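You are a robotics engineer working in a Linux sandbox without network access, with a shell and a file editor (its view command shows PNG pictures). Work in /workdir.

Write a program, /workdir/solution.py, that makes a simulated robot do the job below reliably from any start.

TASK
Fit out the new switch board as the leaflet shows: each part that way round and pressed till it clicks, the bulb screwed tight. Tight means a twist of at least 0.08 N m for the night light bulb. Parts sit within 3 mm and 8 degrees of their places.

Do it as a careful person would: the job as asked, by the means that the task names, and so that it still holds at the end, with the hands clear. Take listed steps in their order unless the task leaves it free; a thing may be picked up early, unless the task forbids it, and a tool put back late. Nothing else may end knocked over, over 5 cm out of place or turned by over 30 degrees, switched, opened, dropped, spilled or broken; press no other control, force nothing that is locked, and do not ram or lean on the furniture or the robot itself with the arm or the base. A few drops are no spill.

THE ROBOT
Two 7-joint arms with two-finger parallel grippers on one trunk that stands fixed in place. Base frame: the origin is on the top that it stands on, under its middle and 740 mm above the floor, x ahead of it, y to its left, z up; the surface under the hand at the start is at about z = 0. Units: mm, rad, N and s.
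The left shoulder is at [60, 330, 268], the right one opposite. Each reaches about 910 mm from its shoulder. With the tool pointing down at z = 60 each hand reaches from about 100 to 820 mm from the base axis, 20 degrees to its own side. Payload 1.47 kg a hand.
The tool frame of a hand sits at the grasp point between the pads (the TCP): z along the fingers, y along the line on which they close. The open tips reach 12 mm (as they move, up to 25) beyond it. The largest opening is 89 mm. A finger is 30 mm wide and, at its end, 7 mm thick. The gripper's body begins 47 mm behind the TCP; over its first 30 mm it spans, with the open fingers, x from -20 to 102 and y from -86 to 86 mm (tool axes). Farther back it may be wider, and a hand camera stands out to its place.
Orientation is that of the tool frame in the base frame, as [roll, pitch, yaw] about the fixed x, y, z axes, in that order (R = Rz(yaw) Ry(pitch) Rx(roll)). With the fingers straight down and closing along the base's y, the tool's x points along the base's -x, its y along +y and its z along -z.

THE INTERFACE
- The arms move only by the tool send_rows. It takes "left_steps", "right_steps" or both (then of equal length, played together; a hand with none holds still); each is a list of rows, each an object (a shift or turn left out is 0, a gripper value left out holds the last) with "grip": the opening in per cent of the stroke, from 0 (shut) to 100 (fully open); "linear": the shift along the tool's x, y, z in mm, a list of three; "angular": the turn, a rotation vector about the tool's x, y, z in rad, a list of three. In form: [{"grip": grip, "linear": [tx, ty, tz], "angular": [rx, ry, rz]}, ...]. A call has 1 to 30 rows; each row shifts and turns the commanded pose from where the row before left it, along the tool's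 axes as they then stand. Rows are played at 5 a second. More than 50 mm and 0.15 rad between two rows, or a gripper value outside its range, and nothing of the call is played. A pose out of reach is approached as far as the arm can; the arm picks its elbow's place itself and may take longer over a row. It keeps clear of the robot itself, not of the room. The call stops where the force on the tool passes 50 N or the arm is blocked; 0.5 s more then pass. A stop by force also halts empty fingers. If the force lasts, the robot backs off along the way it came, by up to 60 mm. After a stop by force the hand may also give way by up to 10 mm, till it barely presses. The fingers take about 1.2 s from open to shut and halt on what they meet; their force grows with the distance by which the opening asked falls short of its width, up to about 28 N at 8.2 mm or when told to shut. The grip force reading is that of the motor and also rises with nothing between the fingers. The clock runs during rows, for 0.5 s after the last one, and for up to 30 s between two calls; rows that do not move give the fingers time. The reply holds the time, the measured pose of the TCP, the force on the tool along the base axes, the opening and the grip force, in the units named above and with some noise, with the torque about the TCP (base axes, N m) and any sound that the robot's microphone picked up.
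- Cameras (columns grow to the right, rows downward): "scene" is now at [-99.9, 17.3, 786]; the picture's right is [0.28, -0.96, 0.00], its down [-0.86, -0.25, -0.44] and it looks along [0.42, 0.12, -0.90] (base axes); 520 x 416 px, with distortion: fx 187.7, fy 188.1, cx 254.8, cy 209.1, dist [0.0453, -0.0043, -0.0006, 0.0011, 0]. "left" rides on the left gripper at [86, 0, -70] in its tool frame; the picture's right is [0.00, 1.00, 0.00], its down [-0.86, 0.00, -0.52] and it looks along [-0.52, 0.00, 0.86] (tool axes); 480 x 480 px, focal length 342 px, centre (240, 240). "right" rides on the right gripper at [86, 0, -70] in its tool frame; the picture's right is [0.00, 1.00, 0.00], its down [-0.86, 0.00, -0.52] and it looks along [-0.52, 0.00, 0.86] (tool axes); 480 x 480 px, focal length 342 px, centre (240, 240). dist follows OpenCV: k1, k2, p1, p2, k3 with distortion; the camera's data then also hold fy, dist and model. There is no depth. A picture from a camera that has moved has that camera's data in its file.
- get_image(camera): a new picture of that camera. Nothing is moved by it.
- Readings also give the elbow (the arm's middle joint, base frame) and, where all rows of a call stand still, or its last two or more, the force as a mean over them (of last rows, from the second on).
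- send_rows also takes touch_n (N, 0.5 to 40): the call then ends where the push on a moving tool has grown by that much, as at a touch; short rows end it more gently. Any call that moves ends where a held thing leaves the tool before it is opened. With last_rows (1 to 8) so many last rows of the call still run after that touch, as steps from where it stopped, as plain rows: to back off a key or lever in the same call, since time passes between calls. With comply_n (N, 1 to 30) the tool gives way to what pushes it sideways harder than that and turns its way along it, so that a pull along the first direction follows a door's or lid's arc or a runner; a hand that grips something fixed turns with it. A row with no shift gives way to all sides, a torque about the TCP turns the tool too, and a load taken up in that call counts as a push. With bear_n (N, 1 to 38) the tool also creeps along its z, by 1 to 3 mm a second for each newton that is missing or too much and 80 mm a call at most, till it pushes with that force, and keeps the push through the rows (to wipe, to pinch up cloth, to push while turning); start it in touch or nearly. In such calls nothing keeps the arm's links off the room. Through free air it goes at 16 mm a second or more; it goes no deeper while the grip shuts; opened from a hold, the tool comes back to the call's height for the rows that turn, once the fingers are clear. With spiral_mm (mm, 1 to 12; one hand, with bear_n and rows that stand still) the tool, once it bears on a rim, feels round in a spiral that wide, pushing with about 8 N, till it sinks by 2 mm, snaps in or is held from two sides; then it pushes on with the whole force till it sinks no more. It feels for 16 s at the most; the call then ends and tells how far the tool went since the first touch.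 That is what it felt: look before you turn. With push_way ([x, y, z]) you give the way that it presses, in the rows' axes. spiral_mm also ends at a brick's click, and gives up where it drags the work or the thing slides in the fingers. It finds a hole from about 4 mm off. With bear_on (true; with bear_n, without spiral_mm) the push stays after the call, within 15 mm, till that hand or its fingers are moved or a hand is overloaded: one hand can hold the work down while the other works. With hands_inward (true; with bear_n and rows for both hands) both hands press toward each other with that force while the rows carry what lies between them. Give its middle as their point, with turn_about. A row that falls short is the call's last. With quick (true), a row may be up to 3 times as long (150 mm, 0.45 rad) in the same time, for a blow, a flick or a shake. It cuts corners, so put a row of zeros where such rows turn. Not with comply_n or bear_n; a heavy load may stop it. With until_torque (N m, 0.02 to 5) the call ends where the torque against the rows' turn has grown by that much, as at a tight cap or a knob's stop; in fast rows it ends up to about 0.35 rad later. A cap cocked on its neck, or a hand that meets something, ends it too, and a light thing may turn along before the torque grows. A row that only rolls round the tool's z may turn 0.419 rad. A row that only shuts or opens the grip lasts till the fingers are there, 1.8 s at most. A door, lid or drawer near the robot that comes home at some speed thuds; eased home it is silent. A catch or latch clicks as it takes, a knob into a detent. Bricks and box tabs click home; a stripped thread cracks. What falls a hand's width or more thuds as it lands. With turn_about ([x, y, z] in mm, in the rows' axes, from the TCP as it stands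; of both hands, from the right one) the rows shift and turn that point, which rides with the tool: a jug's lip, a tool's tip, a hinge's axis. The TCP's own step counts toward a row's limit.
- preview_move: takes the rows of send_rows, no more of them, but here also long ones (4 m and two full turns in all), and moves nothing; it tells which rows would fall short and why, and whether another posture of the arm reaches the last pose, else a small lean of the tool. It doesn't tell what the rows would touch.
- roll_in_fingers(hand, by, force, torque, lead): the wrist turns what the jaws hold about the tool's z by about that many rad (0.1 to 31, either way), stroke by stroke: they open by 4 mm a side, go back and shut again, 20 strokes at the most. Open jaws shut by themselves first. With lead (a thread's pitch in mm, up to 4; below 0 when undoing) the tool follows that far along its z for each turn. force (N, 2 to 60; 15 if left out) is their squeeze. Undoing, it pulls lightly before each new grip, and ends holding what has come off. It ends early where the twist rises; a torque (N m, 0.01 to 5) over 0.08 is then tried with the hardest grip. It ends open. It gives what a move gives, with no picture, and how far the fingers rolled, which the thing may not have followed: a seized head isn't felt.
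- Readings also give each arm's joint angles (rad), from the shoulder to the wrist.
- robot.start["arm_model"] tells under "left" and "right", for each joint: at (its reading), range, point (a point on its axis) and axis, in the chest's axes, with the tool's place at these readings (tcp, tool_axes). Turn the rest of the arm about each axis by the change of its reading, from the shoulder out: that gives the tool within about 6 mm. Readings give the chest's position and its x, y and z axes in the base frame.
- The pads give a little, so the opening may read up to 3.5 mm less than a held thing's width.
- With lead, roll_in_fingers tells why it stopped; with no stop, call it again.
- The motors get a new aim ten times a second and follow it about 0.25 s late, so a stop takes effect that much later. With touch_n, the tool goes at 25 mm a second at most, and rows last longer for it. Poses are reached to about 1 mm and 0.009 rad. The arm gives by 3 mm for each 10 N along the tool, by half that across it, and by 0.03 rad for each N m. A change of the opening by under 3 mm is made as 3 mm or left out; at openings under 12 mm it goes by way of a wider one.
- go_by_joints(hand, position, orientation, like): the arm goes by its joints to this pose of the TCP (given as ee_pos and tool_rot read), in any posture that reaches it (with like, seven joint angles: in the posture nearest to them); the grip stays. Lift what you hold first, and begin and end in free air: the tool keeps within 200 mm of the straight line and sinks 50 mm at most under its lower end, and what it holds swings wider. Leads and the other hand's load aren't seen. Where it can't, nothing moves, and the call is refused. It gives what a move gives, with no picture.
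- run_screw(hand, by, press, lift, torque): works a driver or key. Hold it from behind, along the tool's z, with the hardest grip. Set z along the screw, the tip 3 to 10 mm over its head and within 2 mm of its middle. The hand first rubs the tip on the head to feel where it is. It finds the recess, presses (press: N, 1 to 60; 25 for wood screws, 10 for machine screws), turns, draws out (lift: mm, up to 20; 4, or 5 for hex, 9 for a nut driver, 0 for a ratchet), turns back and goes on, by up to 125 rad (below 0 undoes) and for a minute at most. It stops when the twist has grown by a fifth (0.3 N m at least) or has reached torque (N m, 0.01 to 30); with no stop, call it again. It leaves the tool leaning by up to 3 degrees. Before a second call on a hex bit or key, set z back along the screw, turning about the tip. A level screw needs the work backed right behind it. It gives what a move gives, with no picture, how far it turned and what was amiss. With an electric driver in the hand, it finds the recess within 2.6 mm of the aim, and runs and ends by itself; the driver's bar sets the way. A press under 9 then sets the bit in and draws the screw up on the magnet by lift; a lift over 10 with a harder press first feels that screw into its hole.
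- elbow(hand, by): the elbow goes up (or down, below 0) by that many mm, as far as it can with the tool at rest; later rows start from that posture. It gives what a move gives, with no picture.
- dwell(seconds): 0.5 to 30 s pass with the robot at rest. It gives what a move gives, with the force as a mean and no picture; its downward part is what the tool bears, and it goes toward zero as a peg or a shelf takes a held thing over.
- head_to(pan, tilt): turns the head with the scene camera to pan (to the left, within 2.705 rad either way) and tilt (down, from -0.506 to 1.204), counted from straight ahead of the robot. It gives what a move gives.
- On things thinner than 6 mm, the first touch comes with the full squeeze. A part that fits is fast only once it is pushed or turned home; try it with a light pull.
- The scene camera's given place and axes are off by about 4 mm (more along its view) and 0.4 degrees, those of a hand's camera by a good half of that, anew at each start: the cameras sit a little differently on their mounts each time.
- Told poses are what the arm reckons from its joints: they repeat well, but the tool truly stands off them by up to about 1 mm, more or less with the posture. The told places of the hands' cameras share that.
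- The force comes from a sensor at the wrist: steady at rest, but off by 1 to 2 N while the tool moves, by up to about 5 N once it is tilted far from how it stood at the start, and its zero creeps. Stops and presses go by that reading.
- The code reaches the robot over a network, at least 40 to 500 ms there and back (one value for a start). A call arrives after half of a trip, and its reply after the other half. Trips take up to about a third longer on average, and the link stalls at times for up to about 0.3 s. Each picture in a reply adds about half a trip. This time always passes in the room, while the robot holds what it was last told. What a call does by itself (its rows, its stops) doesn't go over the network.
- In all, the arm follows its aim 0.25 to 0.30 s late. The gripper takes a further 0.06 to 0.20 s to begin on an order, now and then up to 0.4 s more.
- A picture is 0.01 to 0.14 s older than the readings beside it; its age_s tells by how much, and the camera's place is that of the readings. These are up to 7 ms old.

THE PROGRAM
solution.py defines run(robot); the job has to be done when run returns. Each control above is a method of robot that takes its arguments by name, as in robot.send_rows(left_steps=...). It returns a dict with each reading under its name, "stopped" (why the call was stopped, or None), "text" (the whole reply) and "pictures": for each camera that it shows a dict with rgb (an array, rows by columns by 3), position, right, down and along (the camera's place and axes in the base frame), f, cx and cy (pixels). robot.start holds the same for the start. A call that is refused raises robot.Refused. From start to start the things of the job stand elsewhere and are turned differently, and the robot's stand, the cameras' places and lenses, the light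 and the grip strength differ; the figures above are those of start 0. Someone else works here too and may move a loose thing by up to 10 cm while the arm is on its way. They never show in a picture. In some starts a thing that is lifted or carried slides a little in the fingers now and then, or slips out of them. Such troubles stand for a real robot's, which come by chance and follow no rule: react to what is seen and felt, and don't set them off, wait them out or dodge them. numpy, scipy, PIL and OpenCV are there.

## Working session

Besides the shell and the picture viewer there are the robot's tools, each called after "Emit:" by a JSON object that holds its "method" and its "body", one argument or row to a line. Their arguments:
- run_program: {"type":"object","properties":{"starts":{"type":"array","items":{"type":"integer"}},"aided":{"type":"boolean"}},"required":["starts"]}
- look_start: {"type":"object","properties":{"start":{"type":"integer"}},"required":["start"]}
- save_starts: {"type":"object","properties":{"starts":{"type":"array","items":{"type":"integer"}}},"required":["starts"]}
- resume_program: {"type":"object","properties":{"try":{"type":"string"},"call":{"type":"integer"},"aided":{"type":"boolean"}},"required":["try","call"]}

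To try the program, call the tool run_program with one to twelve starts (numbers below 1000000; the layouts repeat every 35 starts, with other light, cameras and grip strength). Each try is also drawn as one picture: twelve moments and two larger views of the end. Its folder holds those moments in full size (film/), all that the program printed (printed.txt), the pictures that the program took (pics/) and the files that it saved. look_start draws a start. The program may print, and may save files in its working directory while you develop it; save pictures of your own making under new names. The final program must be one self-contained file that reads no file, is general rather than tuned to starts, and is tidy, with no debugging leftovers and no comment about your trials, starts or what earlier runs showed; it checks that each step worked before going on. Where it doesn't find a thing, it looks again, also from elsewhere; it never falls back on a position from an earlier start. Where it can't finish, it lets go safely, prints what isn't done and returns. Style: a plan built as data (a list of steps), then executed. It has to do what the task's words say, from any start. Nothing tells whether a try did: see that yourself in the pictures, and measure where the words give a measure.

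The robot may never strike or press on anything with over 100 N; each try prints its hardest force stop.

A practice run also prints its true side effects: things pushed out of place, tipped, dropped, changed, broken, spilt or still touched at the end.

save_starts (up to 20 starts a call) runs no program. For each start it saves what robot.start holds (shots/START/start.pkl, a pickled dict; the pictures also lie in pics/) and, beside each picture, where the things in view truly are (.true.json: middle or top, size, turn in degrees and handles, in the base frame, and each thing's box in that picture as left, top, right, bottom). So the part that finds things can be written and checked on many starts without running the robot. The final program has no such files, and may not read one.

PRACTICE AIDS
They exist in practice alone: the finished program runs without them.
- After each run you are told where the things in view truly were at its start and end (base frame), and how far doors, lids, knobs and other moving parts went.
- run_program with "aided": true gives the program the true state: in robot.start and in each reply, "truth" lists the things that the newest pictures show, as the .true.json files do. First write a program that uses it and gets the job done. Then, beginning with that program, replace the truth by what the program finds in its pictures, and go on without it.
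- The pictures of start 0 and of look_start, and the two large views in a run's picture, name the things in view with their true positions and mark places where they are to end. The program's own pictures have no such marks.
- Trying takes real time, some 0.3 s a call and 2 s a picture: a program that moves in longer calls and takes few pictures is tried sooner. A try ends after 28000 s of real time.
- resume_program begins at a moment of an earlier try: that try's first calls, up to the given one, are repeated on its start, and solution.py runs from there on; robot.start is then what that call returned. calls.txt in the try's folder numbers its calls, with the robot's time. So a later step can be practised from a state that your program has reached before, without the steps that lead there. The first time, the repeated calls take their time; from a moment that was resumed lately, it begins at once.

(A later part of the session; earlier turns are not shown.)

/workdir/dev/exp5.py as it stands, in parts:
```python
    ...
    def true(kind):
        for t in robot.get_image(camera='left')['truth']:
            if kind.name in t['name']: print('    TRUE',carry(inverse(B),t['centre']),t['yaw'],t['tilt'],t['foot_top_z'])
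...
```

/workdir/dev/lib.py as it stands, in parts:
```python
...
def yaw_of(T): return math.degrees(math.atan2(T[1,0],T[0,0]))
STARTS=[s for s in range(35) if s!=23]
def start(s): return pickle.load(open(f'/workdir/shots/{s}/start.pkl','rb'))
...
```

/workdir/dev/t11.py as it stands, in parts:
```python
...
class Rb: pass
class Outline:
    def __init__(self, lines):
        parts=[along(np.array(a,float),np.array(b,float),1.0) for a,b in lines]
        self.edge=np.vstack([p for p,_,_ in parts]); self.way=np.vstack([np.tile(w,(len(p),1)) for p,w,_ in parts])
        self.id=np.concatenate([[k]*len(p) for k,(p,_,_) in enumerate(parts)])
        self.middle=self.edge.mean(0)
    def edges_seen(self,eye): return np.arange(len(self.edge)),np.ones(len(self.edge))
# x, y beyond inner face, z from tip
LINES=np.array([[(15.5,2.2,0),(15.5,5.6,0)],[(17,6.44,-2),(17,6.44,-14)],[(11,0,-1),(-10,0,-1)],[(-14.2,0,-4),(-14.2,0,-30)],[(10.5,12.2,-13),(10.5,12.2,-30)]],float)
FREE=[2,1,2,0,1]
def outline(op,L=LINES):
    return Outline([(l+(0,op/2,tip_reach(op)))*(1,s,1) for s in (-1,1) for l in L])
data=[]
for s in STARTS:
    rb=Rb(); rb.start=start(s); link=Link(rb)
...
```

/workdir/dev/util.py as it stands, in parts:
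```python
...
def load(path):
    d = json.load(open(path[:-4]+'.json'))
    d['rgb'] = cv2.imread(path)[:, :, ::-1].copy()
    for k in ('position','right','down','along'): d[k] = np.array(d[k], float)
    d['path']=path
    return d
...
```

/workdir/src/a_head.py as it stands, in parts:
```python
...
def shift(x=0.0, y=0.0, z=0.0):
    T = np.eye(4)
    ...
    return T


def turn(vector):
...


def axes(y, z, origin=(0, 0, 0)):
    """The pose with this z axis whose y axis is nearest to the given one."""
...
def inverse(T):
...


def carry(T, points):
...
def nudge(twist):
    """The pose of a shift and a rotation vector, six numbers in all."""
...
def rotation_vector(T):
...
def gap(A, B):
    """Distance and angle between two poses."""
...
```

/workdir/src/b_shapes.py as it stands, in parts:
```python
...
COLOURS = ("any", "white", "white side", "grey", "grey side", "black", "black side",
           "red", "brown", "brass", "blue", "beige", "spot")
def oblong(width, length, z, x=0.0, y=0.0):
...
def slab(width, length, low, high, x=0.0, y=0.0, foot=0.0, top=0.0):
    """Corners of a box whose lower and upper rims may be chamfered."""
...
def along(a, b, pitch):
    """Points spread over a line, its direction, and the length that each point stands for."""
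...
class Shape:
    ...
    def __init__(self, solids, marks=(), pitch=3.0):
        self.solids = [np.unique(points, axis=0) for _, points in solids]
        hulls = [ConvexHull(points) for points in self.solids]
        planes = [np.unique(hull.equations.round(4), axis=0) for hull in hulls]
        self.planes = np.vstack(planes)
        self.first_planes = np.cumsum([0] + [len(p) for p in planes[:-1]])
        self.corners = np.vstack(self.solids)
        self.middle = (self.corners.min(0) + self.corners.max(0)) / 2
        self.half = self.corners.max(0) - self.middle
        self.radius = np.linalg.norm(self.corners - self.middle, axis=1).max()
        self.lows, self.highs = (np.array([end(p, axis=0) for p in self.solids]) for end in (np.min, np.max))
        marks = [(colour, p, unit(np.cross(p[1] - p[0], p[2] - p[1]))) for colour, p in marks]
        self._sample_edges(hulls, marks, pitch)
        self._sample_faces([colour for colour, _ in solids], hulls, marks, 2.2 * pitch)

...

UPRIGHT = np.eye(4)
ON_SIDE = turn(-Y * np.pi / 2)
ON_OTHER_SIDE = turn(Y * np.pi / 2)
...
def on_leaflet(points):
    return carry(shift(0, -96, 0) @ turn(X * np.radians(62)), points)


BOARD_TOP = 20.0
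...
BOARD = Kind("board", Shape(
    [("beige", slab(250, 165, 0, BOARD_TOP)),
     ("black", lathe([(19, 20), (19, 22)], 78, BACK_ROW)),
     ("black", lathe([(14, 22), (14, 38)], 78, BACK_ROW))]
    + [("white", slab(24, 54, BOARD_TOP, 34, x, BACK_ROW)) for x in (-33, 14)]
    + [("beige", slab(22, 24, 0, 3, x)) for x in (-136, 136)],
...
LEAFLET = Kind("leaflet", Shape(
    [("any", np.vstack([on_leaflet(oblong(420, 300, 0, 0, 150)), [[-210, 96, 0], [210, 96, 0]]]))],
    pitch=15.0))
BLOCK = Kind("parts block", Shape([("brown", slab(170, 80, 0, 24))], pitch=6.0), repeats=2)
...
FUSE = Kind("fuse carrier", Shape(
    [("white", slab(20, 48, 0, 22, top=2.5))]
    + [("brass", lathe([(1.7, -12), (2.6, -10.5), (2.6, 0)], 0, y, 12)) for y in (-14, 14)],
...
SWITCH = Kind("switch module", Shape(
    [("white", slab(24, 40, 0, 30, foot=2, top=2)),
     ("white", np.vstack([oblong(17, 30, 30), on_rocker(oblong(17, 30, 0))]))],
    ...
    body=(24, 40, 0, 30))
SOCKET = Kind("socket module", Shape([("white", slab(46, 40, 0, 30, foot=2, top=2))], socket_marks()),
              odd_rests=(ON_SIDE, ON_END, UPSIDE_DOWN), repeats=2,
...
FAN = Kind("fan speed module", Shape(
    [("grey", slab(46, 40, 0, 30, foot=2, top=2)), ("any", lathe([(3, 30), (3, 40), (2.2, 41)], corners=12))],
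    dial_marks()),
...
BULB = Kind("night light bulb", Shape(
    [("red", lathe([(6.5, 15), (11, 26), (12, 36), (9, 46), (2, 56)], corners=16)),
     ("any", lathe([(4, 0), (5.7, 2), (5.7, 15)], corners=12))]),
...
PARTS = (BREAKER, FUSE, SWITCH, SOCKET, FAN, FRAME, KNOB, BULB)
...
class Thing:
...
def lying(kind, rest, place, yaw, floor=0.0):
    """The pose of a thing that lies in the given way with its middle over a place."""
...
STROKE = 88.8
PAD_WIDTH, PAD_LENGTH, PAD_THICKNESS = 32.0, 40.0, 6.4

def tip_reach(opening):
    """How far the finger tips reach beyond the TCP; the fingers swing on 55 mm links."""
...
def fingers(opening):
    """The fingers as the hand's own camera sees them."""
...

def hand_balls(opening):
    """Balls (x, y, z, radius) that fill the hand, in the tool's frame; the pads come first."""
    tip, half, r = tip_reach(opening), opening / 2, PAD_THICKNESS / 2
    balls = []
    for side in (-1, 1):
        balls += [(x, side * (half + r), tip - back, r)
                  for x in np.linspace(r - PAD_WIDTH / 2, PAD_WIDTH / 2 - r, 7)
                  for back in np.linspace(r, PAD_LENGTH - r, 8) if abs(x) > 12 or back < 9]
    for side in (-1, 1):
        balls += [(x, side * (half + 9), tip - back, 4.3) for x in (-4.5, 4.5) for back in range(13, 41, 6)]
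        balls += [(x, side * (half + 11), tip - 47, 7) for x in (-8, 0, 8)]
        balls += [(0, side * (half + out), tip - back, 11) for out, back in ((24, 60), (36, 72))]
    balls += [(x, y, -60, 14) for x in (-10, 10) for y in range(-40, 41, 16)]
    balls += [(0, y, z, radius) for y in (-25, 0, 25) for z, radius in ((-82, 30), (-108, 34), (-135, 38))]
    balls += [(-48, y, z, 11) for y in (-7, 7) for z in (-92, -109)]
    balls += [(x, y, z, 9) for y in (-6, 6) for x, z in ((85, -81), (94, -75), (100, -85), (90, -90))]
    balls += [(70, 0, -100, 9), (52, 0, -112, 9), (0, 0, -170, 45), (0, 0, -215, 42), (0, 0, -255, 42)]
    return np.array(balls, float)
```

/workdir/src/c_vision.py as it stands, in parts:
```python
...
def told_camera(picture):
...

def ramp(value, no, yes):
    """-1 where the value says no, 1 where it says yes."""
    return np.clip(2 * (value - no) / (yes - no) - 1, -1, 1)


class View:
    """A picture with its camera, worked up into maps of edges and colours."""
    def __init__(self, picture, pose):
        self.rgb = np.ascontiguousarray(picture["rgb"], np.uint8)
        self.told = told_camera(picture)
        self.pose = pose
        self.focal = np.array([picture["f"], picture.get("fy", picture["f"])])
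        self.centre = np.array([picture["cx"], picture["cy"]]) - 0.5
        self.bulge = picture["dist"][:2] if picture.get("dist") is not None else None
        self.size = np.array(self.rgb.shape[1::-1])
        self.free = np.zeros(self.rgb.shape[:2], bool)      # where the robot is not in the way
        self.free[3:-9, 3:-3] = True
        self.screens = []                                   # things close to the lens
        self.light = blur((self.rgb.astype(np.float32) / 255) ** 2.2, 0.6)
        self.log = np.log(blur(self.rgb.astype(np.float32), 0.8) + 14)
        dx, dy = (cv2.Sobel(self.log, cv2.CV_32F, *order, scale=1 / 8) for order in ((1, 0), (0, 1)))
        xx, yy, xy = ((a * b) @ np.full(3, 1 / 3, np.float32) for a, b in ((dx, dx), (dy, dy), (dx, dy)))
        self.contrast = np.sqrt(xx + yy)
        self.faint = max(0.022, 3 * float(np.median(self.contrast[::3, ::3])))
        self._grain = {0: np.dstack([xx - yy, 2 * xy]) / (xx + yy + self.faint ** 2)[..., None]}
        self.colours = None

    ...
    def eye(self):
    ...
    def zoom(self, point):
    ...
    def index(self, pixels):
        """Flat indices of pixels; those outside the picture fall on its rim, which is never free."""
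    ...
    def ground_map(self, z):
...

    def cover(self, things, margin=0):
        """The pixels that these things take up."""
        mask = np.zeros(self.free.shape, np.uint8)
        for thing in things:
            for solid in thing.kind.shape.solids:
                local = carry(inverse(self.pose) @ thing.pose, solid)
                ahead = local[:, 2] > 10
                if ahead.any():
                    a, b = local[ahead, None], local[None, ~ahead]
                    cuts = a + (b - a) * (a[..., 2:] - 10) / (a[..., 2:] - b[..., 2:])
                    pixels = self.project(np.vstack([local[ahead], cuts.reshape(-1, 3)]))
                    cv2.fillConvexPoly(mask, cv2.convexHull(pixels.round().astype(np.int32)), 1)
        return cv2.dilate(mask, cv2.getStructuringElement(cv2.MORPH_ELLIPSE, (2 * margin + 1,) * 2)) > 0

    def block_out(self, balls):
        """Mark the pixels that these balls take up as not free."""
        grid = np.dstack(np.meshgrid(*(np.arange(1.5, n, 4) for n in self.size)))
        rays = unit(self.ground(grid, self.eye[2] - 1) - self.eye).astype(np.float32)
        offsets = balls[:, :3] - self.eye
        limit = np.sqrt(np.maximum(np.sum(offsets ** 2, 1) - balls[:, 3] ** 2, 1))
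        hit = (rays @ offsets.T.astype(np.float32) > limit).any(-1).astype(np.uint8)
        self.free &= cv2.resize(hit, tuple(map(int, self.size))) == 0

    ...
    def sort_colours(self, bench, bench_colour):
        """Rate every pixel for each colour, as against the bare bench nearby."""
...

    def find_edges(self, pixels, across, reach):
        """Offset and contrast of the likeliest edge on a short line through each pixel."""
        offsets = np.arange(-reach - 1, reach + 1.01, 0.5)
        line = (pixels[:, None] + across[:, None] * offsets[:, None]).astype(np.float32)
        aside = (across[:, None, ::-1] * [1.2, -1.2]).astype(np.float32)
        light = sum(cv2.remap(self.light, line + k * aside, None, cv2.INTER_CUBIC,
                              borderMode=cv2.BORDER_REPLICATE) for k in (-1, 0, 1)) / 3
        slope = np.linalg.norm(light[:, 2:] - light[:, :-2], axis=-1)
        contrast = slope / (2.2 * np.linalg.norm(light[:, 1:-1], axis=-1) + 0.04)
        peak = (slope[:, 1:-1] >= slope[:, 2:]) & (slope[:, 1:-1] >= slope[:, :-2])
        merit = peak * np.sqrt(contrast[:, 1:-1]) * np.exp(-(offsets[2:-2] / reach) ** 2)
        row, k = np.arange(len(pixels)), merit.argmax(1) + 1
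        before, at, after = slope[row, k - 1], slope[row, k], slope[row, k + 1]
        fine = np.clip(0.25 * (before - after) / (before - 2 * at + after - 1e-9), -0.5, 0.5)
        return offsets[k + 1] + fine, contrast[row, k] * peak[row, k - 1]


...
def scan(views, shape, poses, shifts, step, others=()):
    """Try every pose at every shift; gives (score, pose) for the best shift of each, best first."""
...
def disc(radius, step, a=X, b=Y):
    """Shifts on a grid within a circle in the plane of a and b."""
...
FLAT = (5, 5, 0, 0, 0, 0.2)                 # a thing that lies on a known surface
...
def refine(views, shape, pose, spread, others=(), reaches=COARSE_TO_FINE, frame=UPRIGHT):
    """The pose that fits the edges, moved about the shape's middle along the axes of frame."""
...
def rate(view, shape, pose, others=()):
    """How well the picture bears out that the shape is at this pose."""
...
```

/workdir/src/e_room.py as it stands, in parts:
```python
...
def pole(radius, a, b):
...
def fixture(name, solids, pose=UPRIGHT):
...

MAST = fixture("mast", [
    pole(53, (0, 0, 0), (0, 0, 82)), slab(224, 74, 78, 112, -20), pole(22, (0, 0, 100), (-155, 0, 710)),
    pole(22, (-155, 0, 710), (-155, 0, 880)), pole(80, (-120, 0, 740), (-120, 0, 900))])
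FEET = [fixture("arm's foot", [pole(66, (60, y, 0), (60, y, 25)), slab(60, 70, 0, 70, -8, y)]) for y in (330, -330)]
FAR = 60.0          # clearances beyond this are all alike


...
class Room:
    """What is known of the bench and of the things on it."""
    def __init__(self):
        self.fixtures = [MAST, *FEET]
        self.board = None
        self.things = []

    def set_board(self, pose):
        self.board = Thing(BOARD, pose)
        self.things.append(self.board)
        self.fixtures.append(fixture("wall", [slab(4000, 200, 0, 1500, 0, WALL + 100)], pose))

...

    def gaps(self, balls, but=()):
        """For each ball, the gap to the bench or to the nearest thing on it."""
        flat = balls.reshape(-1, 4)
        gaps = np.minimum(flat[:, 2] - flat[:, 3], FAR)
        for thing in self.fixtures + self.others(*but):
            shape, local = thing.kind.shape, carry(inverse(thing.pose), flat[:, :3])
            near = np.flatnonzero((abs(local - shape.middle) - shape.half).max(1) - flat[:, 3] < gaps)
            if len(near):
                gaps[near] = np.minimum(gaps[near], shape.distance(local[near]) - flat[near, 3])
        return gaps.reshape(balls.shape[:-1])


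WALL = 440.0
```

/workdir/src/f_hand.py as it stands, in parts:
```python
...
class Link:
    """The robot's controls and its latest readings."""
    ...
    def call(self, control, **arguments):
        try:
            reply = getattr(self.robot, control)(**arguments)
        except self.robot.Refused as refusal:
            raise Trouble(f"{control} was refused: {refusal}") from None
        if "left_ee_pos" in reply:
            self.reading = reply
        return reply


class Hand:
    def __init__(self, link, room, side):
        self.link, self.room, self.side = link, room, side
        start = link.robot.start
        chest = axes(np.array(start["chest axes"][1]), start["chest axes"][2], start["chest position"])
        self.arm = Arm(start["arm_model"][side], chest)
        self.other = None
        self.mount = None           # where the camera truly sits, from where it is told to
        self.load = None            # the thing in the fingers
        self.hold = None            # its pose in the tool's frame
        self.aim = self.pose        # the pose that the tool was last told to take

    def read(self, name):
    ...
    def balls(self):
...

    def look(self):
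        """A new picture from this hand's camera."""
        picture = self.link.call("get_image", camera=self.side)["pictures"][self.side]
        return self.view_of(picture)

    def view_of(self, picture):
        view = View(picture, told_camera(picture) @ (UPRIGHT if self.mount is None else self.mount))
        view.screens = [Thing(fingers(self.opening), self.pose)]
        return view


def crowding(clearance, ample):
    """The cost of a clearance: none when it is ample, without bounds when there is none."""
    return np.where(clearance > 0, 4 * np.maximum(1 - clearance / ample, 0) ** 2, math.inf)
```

```bash
cd /workdir && python3 - <<'E'
s=open('src/b_shapes.py').read()
def rep(a,b):
    global s
    assert s.count(a)==1,(s.count(a),a)
    s=s.replace(a,b)
rep("""        self.solids = [np.unique(points, axis=0) for _, points in solids]
        hulls = [ConvexHull(points) for points in self.solids]
""","""        solids = [(colour, np.unique(points, axis=0)) for colour, points in solids]
        self.patches = solids + list(marks)
        hulls = [ConvexHull(points) for _, points in solids]
""")
rep("self.corners = np.vstack(self.solids)","self.corners = np.vstack([hull.points for hull in hulls])")
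rep("        self.lows, self.highs = (np.array([end(p, axis=0) for p in self.solids]) for end in (np.min, np.max))\n",
"        self.lows = np.array([hull.min_bound for hull in hulls])\n        self.highs = np.array([hull.max_bound for hull in hulls])\n")
rep("""UPRIGHT = np.eye(4)
""",'''class Outline:
    """Lines that always show; they stand in for a Shape where only edges are fitted."""

    def __init__(self, lines):
        samples = [(point, way) for points, way, _ in (along(a, b, 1.0) for a, b in lines) for point in points]
        self.edge, self.way = map(np.array, zip(*samples))
        self.middle = self.edge.mean(0)

    def edges_seen(self, _eye):
        return np.arange(len(self.edge)), np.ones(len(self.edge))


UPRIGHT = np.eye(4)
''')
rep("carry(shift(0, -96, 0) @ turn(X * np.radians(62)), points)","carry(shift(0, -97, 4) @ turn(X * np.radians(60)), points)")
rep("""[[-210, 96, 0], [210, 96, 0]]]))],
    pitch=15.0))""","""oblong(420, 192, 0)]))],
    [("any", on_leaflet(oblong(400, 87, 0, 0, 137.5))), ("any", on_leaflet(oblong(200, 174, 0, 0, 181))),
     ("beige", on_leaflet(oblong(103, 39, 0, 101, 59))), ("brown", on_leaflet(oblong(95, 24, 0, 101, 28))),
     ("beige", on_leaflet(carry(shift(-99, 49) @ turn(-Z * 0.27), oblong(96, 52, 0)))),
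     ("beige", on_leaflet(carry(shift(-151, 224) @ turn(-Z * 0.27), oblong(78, 42, 0))))],
    pitch=15.0))""")
rep('slab(20, 48, 0, 22, top=2.5)','slab(20, 48, 0, 22, top=2.3)')
rep('[("white", slab(24, 40, 0, 30, foot=2, top=2)),','[("white", slab(24, 40, 0, 30, foot=2, top=1.5)),')
rep('slab(46, 40, 0, 30, foot=2, top=2))], socket','slab(46, 40, 0, 30, foot=2, top=1.5))], socket')
rep('[("grey", slab(46, 40, 0, 30, foot=2, top=2)), ("any"','[("grey", slab(46, 40, 0, 30, foot=2, top=1.5)),\n     ("any"')
rep("(9, 46), (2, 56)]","(9.3, 46), (2.6, 56)]")
rep("PAD_WIDTH, PAD_LENGTH, PAD_THICKNESS = 32.0, 40.0, 6.4","""PAD_WIDTH, PAD_LENGTH, PAD_THICKNESS = 31.0, 40.0, 6.4
CAMERA = axes(-X, (-0.5172, 0, 0.8559), (85.7, 0, -69.75))      # where it is meant to sit on the tool""")
rep('''def hand_balls(opening):''','''def finger_outline(opening):
    """The edges of the fingers that stand out against the background."""
    lines = np.array([[(15.45, 2.2, -1.17), (15.45, 5.6, -1.17)], [(16.95, 6.46, -2), (17.0, 6.46, -14)],
                      [(10.95, 0, -1.0), (-10.05, 0, -1.08)], [(-14.22, 0, -4.1), (-14.12, 0, -30.1)],
                      [(10.5, 12.21, -13), (10.56, 12.21, -30)]]) + (0, opening / 2, tip_reach(opening))
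    return Outline([line * (1, side, 1) for side in (-1, 1) for line in lines])


def hand_balls(opening):''')
open('src/b_shapes.py','w').write(s)

s=open('src/c_vision.py').read()
rep('''    def cover(self, things, margin=0):
        """The pixels that these things take up."""
        mask = np.zeros(self.free.shape, np.uint8)
        for thing in things:
            for solid in thing.kind.shape.solids:
                local = carry(inverse(self.pose) @ thing.pose, solid)
                ahead = local[:, 2] > 10
                if ahead.any():''','''    def cover(self, things, margin=0, colours=COLOURS):
        """The pixels that these things, or their patches of these colours, take up."""
        mask = np.zeros(self.free.shape, np.uint8)
        for thing in things:
            for colour, patch in thing.kind.shape.patches:
                local = carry(inverse(self.pose) @ thing.pose, patch)
                ahead = local[:, 2] > 10
                if colour in colours and ahead.any():''')
rep("        return cv2.dilate(mask, cv2.getStructuringElement(cv2.MORPH_ELLIPSE, (2 * margin + 1,) * 2)) > 0\n","        return grown(mask, margin)\n")
rep('''def ramp(value''','''def grown(mask, margin):
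    """The mask with so many pixels added all round, or taken away if the number is negative."""
    kernel = cv2.getStructuringElement(cv2.MORPH_ELLIPSE, (2 * abs(margin) + 1,) * 2)
    return (cv2.dilate if margin > 0 else cv2.erode)(mask.astype(np.uint8), kernel) > 0


def ramp(value''')
rep("        self.told = told_camera(picture)\n","")
rep('''    def find_edges(self''','''    def colour(self, name):
        return self.colours[COLOURS.index(name)].reshape(self.free.shape)

    def find_edges(self''')
open('src/c_vision.py','w').write(s)

s=open('src/e_room.py').read()
rep("\nWALL = 440.0\n\n\n","\n")
rep("FAR = 60.0          # clearances beyond this are all alike\n","""BENCH_LOW, BENCH_HIGH = np.array([(-660, -380), (660, 440)])    # the bench's top, in the board's frame
FAR = 60.0          # clearances beyond this are all alike
""")
rep("0, WALL + 100)]","0, BENCH_HIGH[1] + 100)]")
rep("""        self.things = []

""","""        self.things = []
        self.unknown = 300.0        # things not yet seen may be so high

""")
rep('''    def gaps(self, balls''','''    def loose(self):
        return [thing for thing in self.things if thing.kind in PARTS and not thing.fitted]

    def inset(self, points):
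        """How far the points lie within the bench's rim."""
        if self.board is None:
            return 520 - np.linalg.norm(points[..., :2] - (330, 0), axis=-1)
        local = carry(inverse(self.board.pose), points)[..., :2]
        return np.minimum(local - BENCH_LOW, BENCH_HIGH - local).min(-1)

    def gaps(self, balls''')
rep("gaps = np.minimum(flat[:, 2] - flat[:, 3], FAR)","gaps = np.minimum(flat[:, 2] - flat[:, 3] - self.unknown, FAR)")
open('src/e_room.py','w').write(s)

s=open('src/f_hand.py').read()
rep("        self.mount = None           # where the camera truly sits, from where it is told to\n","""        self.mounts = []            # measurements of how the camera sits off its told place
        self.bench_colour = None    # as this camera shows it
""")
a=s.index("    def look(self):"); b=s.index("def crowding")
s=s[:a]+'''    def look(self):
        """A new picture from this hand's camera."""
        return self.view_of(self.link.picture(self.side))

    def measure_mount(self, picture):
        """See from the open fingers how the camera truly sits on the hand."""
        view, outline = View(picture, CAMERA), finger_outline(self.opening)
        shifts = np.vstack([disc(9, 1) + Z * z for z in range(-9, 10)])
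        seen = refine([view], outline, scan([view], outline, [UPRIGHT], shifts, 1)[0][1], [3] * 3 + [0.004] * 3)
        mount = inverse(seen @ CAMERA) @ CAMERA
        self.mounts.append([*mount[:3, 3], *rotation_vector(mount)])

    def view_of(self, picture):
        if len(self.mounts) < 7 and self.opening > STROKE - 1:
            self.measure_mount(picture)
        view = View(picture, told_camera(picture) @ nudge(np.median(self.mounts or [np.zeros(6)], 0)))
        view.screens = [Thing(fingers(self.opening), self.pose)]
        view.block_out(np.vstack([self.arm.balls(self.posture)[self.arm.link < 5], self.other.balls()]))
        self.bench_colour = self.room.judge_colours(view, self.bench_colour)
        return view


'''+s[b:]
rep('''            self.reading = reply
        return reply
''','''            self.reading = reply
        return reply

    def picture(self, camera):
        return self.call("get_image", camera=camera)["pictures"][camera]
''')
open('src/f_hand.py','w').write(s)

s=open('src/c_vision.py').read()
rep("- balls[:, 3] ** 2, 1))","- (balls[:, 3] + 10) ** 2, 1))")
open('src/c_vision.py','w').write(s)

s=open('src/e_room.py').read()
s=s.rstrip('\n')+'''

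    def judge_colours(self, view, last_bench_colour=None):
        """Sort the view's colours against that of the bare bench, which is returned."""
        view.free &= ~view.cover(FEET, 2)
        view.free &= ~view.cover([MAST], 2, ["any"])
        bare = view.free & (self.inset(view.ground_map(0)) > 0) & ~view.cover(self.things + view.screens, 3)
        if bare.sum() < 5000 and last_bench_colour is not None:
            colour = last_bench_colour
        else:
            colour = np.median(view.log[bare if bare.sum() > 1000 else view.free], 0)
        view.sort_colours(bare, colour)
        return colour


'''
rep('''MAST = fixture("mast", [
    pole(53, (0, 0, 0), (0, 0, 82)), slab(224, 74, 78, 112, -20), pole(22, (0, 0, 100), (-155, 0, 710)),
    pole(22, (-155, 0, 710), (-155, 0, 880)), pole(80, (-120, 0, 740), (-120, 0, 900))])
FEET = [fixture("arm's foot", [pole(66, (60, y, 0), (60, y, 25)), slab(60, 70, 0, 70, -8, y)]) for y in (330, -330)]
''','''MAST = fixture("mast", [pole(53, (0, 0, 0), (0, 0, 82)), slab(224, 74, 78, 112, -20),
                        pole(22, (0, 0, 100), (-155, 0, 710))])
HEAD = fixture("head", [pole(22, (-155, 0, 710), (-155, 0, 880)), pole(80, (-120, 0, 740), (-120, 0, 900))])
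FEET = [fixture("arm's foot", [pole(66, (60, y, 0), (60, y, 25)), slab(60, 70, 0, 70, -8, y)])
        for y in (330, -330)]
''')
rep("self.fixtures = [MAST, *FEET]","self.fixtures = [MAST, HEAD, *FEET]")
rep('''        view.free &= ~view.cover(FEET, 2)
        view.free &= ~view.cover([MAST], 2, ["any"])
''','''        view.free &= ~view.cover([MAST, *FEET], 2)
''')
open('src/e_room.py','w').write(s)
E
sed -i 's/tool=v.told@inverse.*/tool=told_camera(d)@inverse(CAMERA)/' dev/lib.py
cat > src/h_seeing.py <<'E'
# ---------------------------------------------------------------------------- recognising things

@dataclass
class Guess:
    score: float
    thing: Thing


def weigh(views, kind, pose, others):
    """The guess that a thing of this kind is at this pose, with the evidence of the views."""
    thing = Thing(kind, pose)
    ratings = [rate(view, kind.shape, pose, others) for view in views]
    zooms = np.array([view.zoom(thing.middle) * rating.shown for view, rating in zip(views, ratings)])
    thing.zoom, thing.match = zooms.max(), zooms @ [rating.match for rating in ratings] / (zooms.sum() + 1e-6)
    return Guess(sum(rating.score for rating in ratings), thing)


def best_first(guesses):
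    return sorted(guesses, key=lambda guess: -guess.score)


def find_board(views, room):
    """The best guess at the board, which is sought round the largest beige patches."""
    places = []
    for view in views:
        ground = view.ground_map(BOARD_TOP)
        labels, count = ndimage.label(grown(grown(view.colour("beige") > 0.3, 2), -2) & (room.inset(ground) > 0))
        for label in 1 + np.argsort(-np.bincount(labels.ravel(), minlength=count + 1)[1:])[:3]:
            place = ground[labels == label].mean(0)
            if (labels == label).sum() > 2000 * view.zoom(place) ** 2:
                places += [place] * all(math.dist(place, other) > 50 for other in places)
    poses = [lying(BOARD, UPRIGHT, place, yaw) for place in places for yaw in np.radians(np.arange(0, 360, 10))]
    guesses = []
    for _, pose in scan(views, BOARD.shape, poses, disc(90, 12), 12)[:4]:
        for way_round in (UPRIGHT, turn(Z * np.pi)):
            near = [pose @ way_round @ turn(Z * yaw) for yaw in (-0.06, 0, 0.06)]
            fitted = refine(views, BOARD.shape, scan(views, BOARD.shape, near, disc(12, 3), 3)[0][1], FLAT)
            guesses.append(weigh(views, BOARD, fitted, ()))
    return best_first(guesses)[0].thing if guesses else None


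def find_leaflet(views, room):
    """The best guess at the leaflet, which stands behind the board."""
    poses = [room.board.pose @ shift(0, 260) @ turn(Z * yaw) for yaw in np.radians(np.arange(-32, 33, 4))]
    shifts = np.array([room.board.pose[:3, :2] @ (x, y) for x in range(-420, 421, 12) for y in range(-108, 109, 12)])
    guesses = []
    for _, pose in scan(views, LEAFLET.shape, poses, shifts, 12, room.things)[:4]:
        near = [pose @ turn(Z * yaw) for yaw in (-0.035, 0, 0.035)]
        pose = scan(views, LEAFLET.shape, near, disc(18, 3), 3, room.things)[0][1]
        guesses.append(weigh(views, LEAFLET, refine(views, LEAFLET.shape, pose, FLAT, room.things), room.things))
    return best_first(guesses)[0].thing


E
cat > dev/t13.py <<'E'
from lib import *
class Rb: pass
def setup(s):
    rb=Rb(); rb.start=start(s); link=Link(rb); room=Room()
    L,R=Hand(link,room,'left'),Hand(link,room,'right'); L.other,R.other=R,L
    P=rb.start['pictures']
    def views():
        v=View(P['scene'],told_camera(P['scene'])); v.block_out(np.vstack([L.balls(),R.balls()])); room.judge_colours(v)
        return [v,L.view_of(P['left']),R.view_of(P['right'])]
    return room,views
def alltruth(s):
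    out={}
    for c in ('scene','left','right'):
        for t in json.load(open(f'/workdir/shots/{s}/pics/000_{c}.true.json'))['things']: out[t['name'],tuple(t['centre'])]=t
    return list(out.values())
if __name__=='__main__':
  boards=pickle.load(open('boards.pkl','rb')); out={}
  for s in STARTS:
    room,views=setup(s); t=time.time(); vs=views(); t1=time.time()
    b=find_board(vs,room); room.set_board(b.pose); t2=time.time(); vs=views(); l=find_leaflet(vs,room)
    tr=[t for t in alltruth(s) if 'leaf' in t['name']]
    print(s,'board',np.array(gap(b.pose,boards[s])),round(yaw_of(b.pose),1),round(b.match,2),'leaf',round(l.match,2),round(l.zoom,2),tr and (l.pose[:2,3]-tr[0]['centre'][:2],round(yaw_of(l.pose)-tr[0]['yaw'],1)),np.array([t1-t,t2-t1,time.time()-t2]))
    out[s]=(b.pose,l.pose)
  pickle.dump(out,open('bl.pkl','wb'))
E
cd dev && python3 t13.py
```

```text
0 board [5.55 0.  ] -134.8 0.68 leaf 0.28 0.53 (array([ 7.15, -2.63]), 1.9) [0.43 3.09 1.9 ]
1 board [0.93 0.  ] -134.9 0.65 leaf 0.36 0.83 (array([ 1.15, -0.02]), -0.1) [0.27 3.79 1.93]
2 board [2.56 0.01] -135.2 0.69 leaf 0.32 0.78 (array([ 3.42, -0.01]), -0.2) [0.33 4.76 1.8 ]
3 board [6.36 0.03] -136.2 0.47 leaf 0.29 0.77 (array([-0.2 , -2.83]), -0.3) [0.28 3.98 1.56]
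4 board [2.26 0.  ] -134.7 0.58 leaf 0.31 0.81 (array([7.61, 3.19]), -0.4) [0.28 2.92 1.92]
5 board [6.23 0.04] -135.0 0.6 leaf 0.31 0.65 (array([2.08, 1.02]), -0.1) [0.31 4.86 1.88]
6 board [3.92 0.  ] -134.8 0.71 leaf 0.4 0.61 (array([5.15, 1.42]), -1.0) [0.28 4.84 1.84]
7 board [55.2  0. ] -134.9 0.37 leaf 0.2 0.92 (array([ 1.07, -0.87]), 0.0) [0.31 2.75 1.94]
8 board [2.71 0.  ] -135.0 0.68 leaf 0.39 0.83 (array([ 0.54, -0.53]), -0.4) [0.31 2.76 1.9 ]
9 board [3.13 0.02] -90.3 0.7 leaf 0.43 0.6 (array([1.  , 0.45]), -0.3) [0.29 2.78 1.65]
10 board [1.65 0.02] -45.1 0.5 leaf 0.33 0.76 (array([0.49, 0.06]), 0.2) [0.27 2.87 1.83]
11 board [1.94 0.01] -135.0 0.57 leaf 0.34 0.2 (array([8.09, 6.86]), 0.7) [0.29 2.88 1.74]
12 board [2.68 0.  ] -134.8 0.66 leaf 0.3 0.71 (array([0.99, 1.71]), 0.1) [0.26 4.03 1.92]
13 board [6.35 3.13] -135.3 0.58 leaf 0.41 0.67 (array([-0.27, -1.3 ]), 0.0) [0.28 3.78 2.  ]
14 board [3.42 0.  ] -134.9 0.64 leaf 0.35 0.74 (array([1.05, 1.64]), -0.3) [0.32 4.76 1.94]
15 board [0.58 0.  ] -136.1 0.47 leaf 0.21 0.68 (array([  6.14, -10.35]), -0.9) [0.32 3.82 1.84]
16 board [2.05 0.  ] -135.1 0.59 leaf 0.37 0.91 (array([-0.88,  0.08]), 0.1) [0.3  2.68 1.87]
17 board [1.25 0.  ] -44.7 0.6 leaf 0.35 0.75 (array([-0.2 , -0.24]), -0.4) [0.29 5.54 1.87]
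18 board [1.8  0.01] -135.1 0.71 leaf 0.38 0.82 (array([ 2.08, -0.85]), 0.3) [0.3  2.77 1.65]
19 board [6.06 0.03] -135.0 0.4 leaf 0.28 0.72 (array([ 8.45, -3.32]), 1.4) [0.28 2.19 1.66]
20 board [0.58 0.01] -134.8 0.6 leaf 0.33 0.81 (array([-0.61, -1.41]), -0.1) [0.29 2.79 1.94]
21 board [1.89 0.01] -134.9 0.62 leaf 0.4 0.81 (array([0.61, 0.16]), 0.4) [0.28 3.7  1.91]
22 board [5.6 0. ] -134.8 0.62 leaf 0.39 0.64 (array([ 0.87, -0.36]), -0.0) [0.3  4.63 1.91]
24 board [45.93  0.02] -135.1 0.65 leaf 0.24 0.77 (array([21.17, 21.84]), -0.1) [0.32 3.79 1.8 ]
25 board [2.34 0.  ] -135.1 0.56 leaf 0.34 0.87 (array([2.53, 1.33]), -0.0) [0.29 3.58 1.76]
26 board [6.56 0.  ] -135.0 0.68 leaf 0.37 0.58 (array([-1.06, -0.76]), 0.4) [0.31 4.71 1.91]
27 board [2.35 0.01] -134.8 0.56 leaf 0.36 0.81 (array([ 0.3 , -1.02]), -0.2) [0.3  2.74 1.74]
28 board [4.61 0.01] -134.8 0.61 leaf 0.34 0.72 (array([ 0.24, -1.96]), 0.1) [0.28 3.85 1.83]
29 board [0.92 0.  ] -135.2 0.56 leaf 0.34 0.8 (array([ 0.79, -1.58]), 0.5) [0.31 4.76 1.87]
30 board [5.16 0.  ] -45.1 0.5 leaf 0.36 0.49 (array([1.64, 0.01]), 0.1) [0.32 3.1  1.84]
31 board [2.3  0.01] -135.1 0.6 leaf 0.41 0.7 (array([ 1.34, -0.83]), -0.4) [0.35 1.83 1.88]
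32 board [3.82 0.02] -134.8 0.62 leaf 0.36 0.82 (array([ 0.24, -2.57]), -0.5) [0.33 2.86 1.93]
33 board [9.2  0.01] -45.0 0.64 leaf 0.33 0.63 (array([ 2.89, -4.4 ]), 0.8) [0.31 6.47 1.9 ]
34 board [1.98 0.01] -134.7 0.59 leaf 0.36 0.75 (array([-0.08, -0.93]), -0.3) [0.3  4.21 1.23]
```

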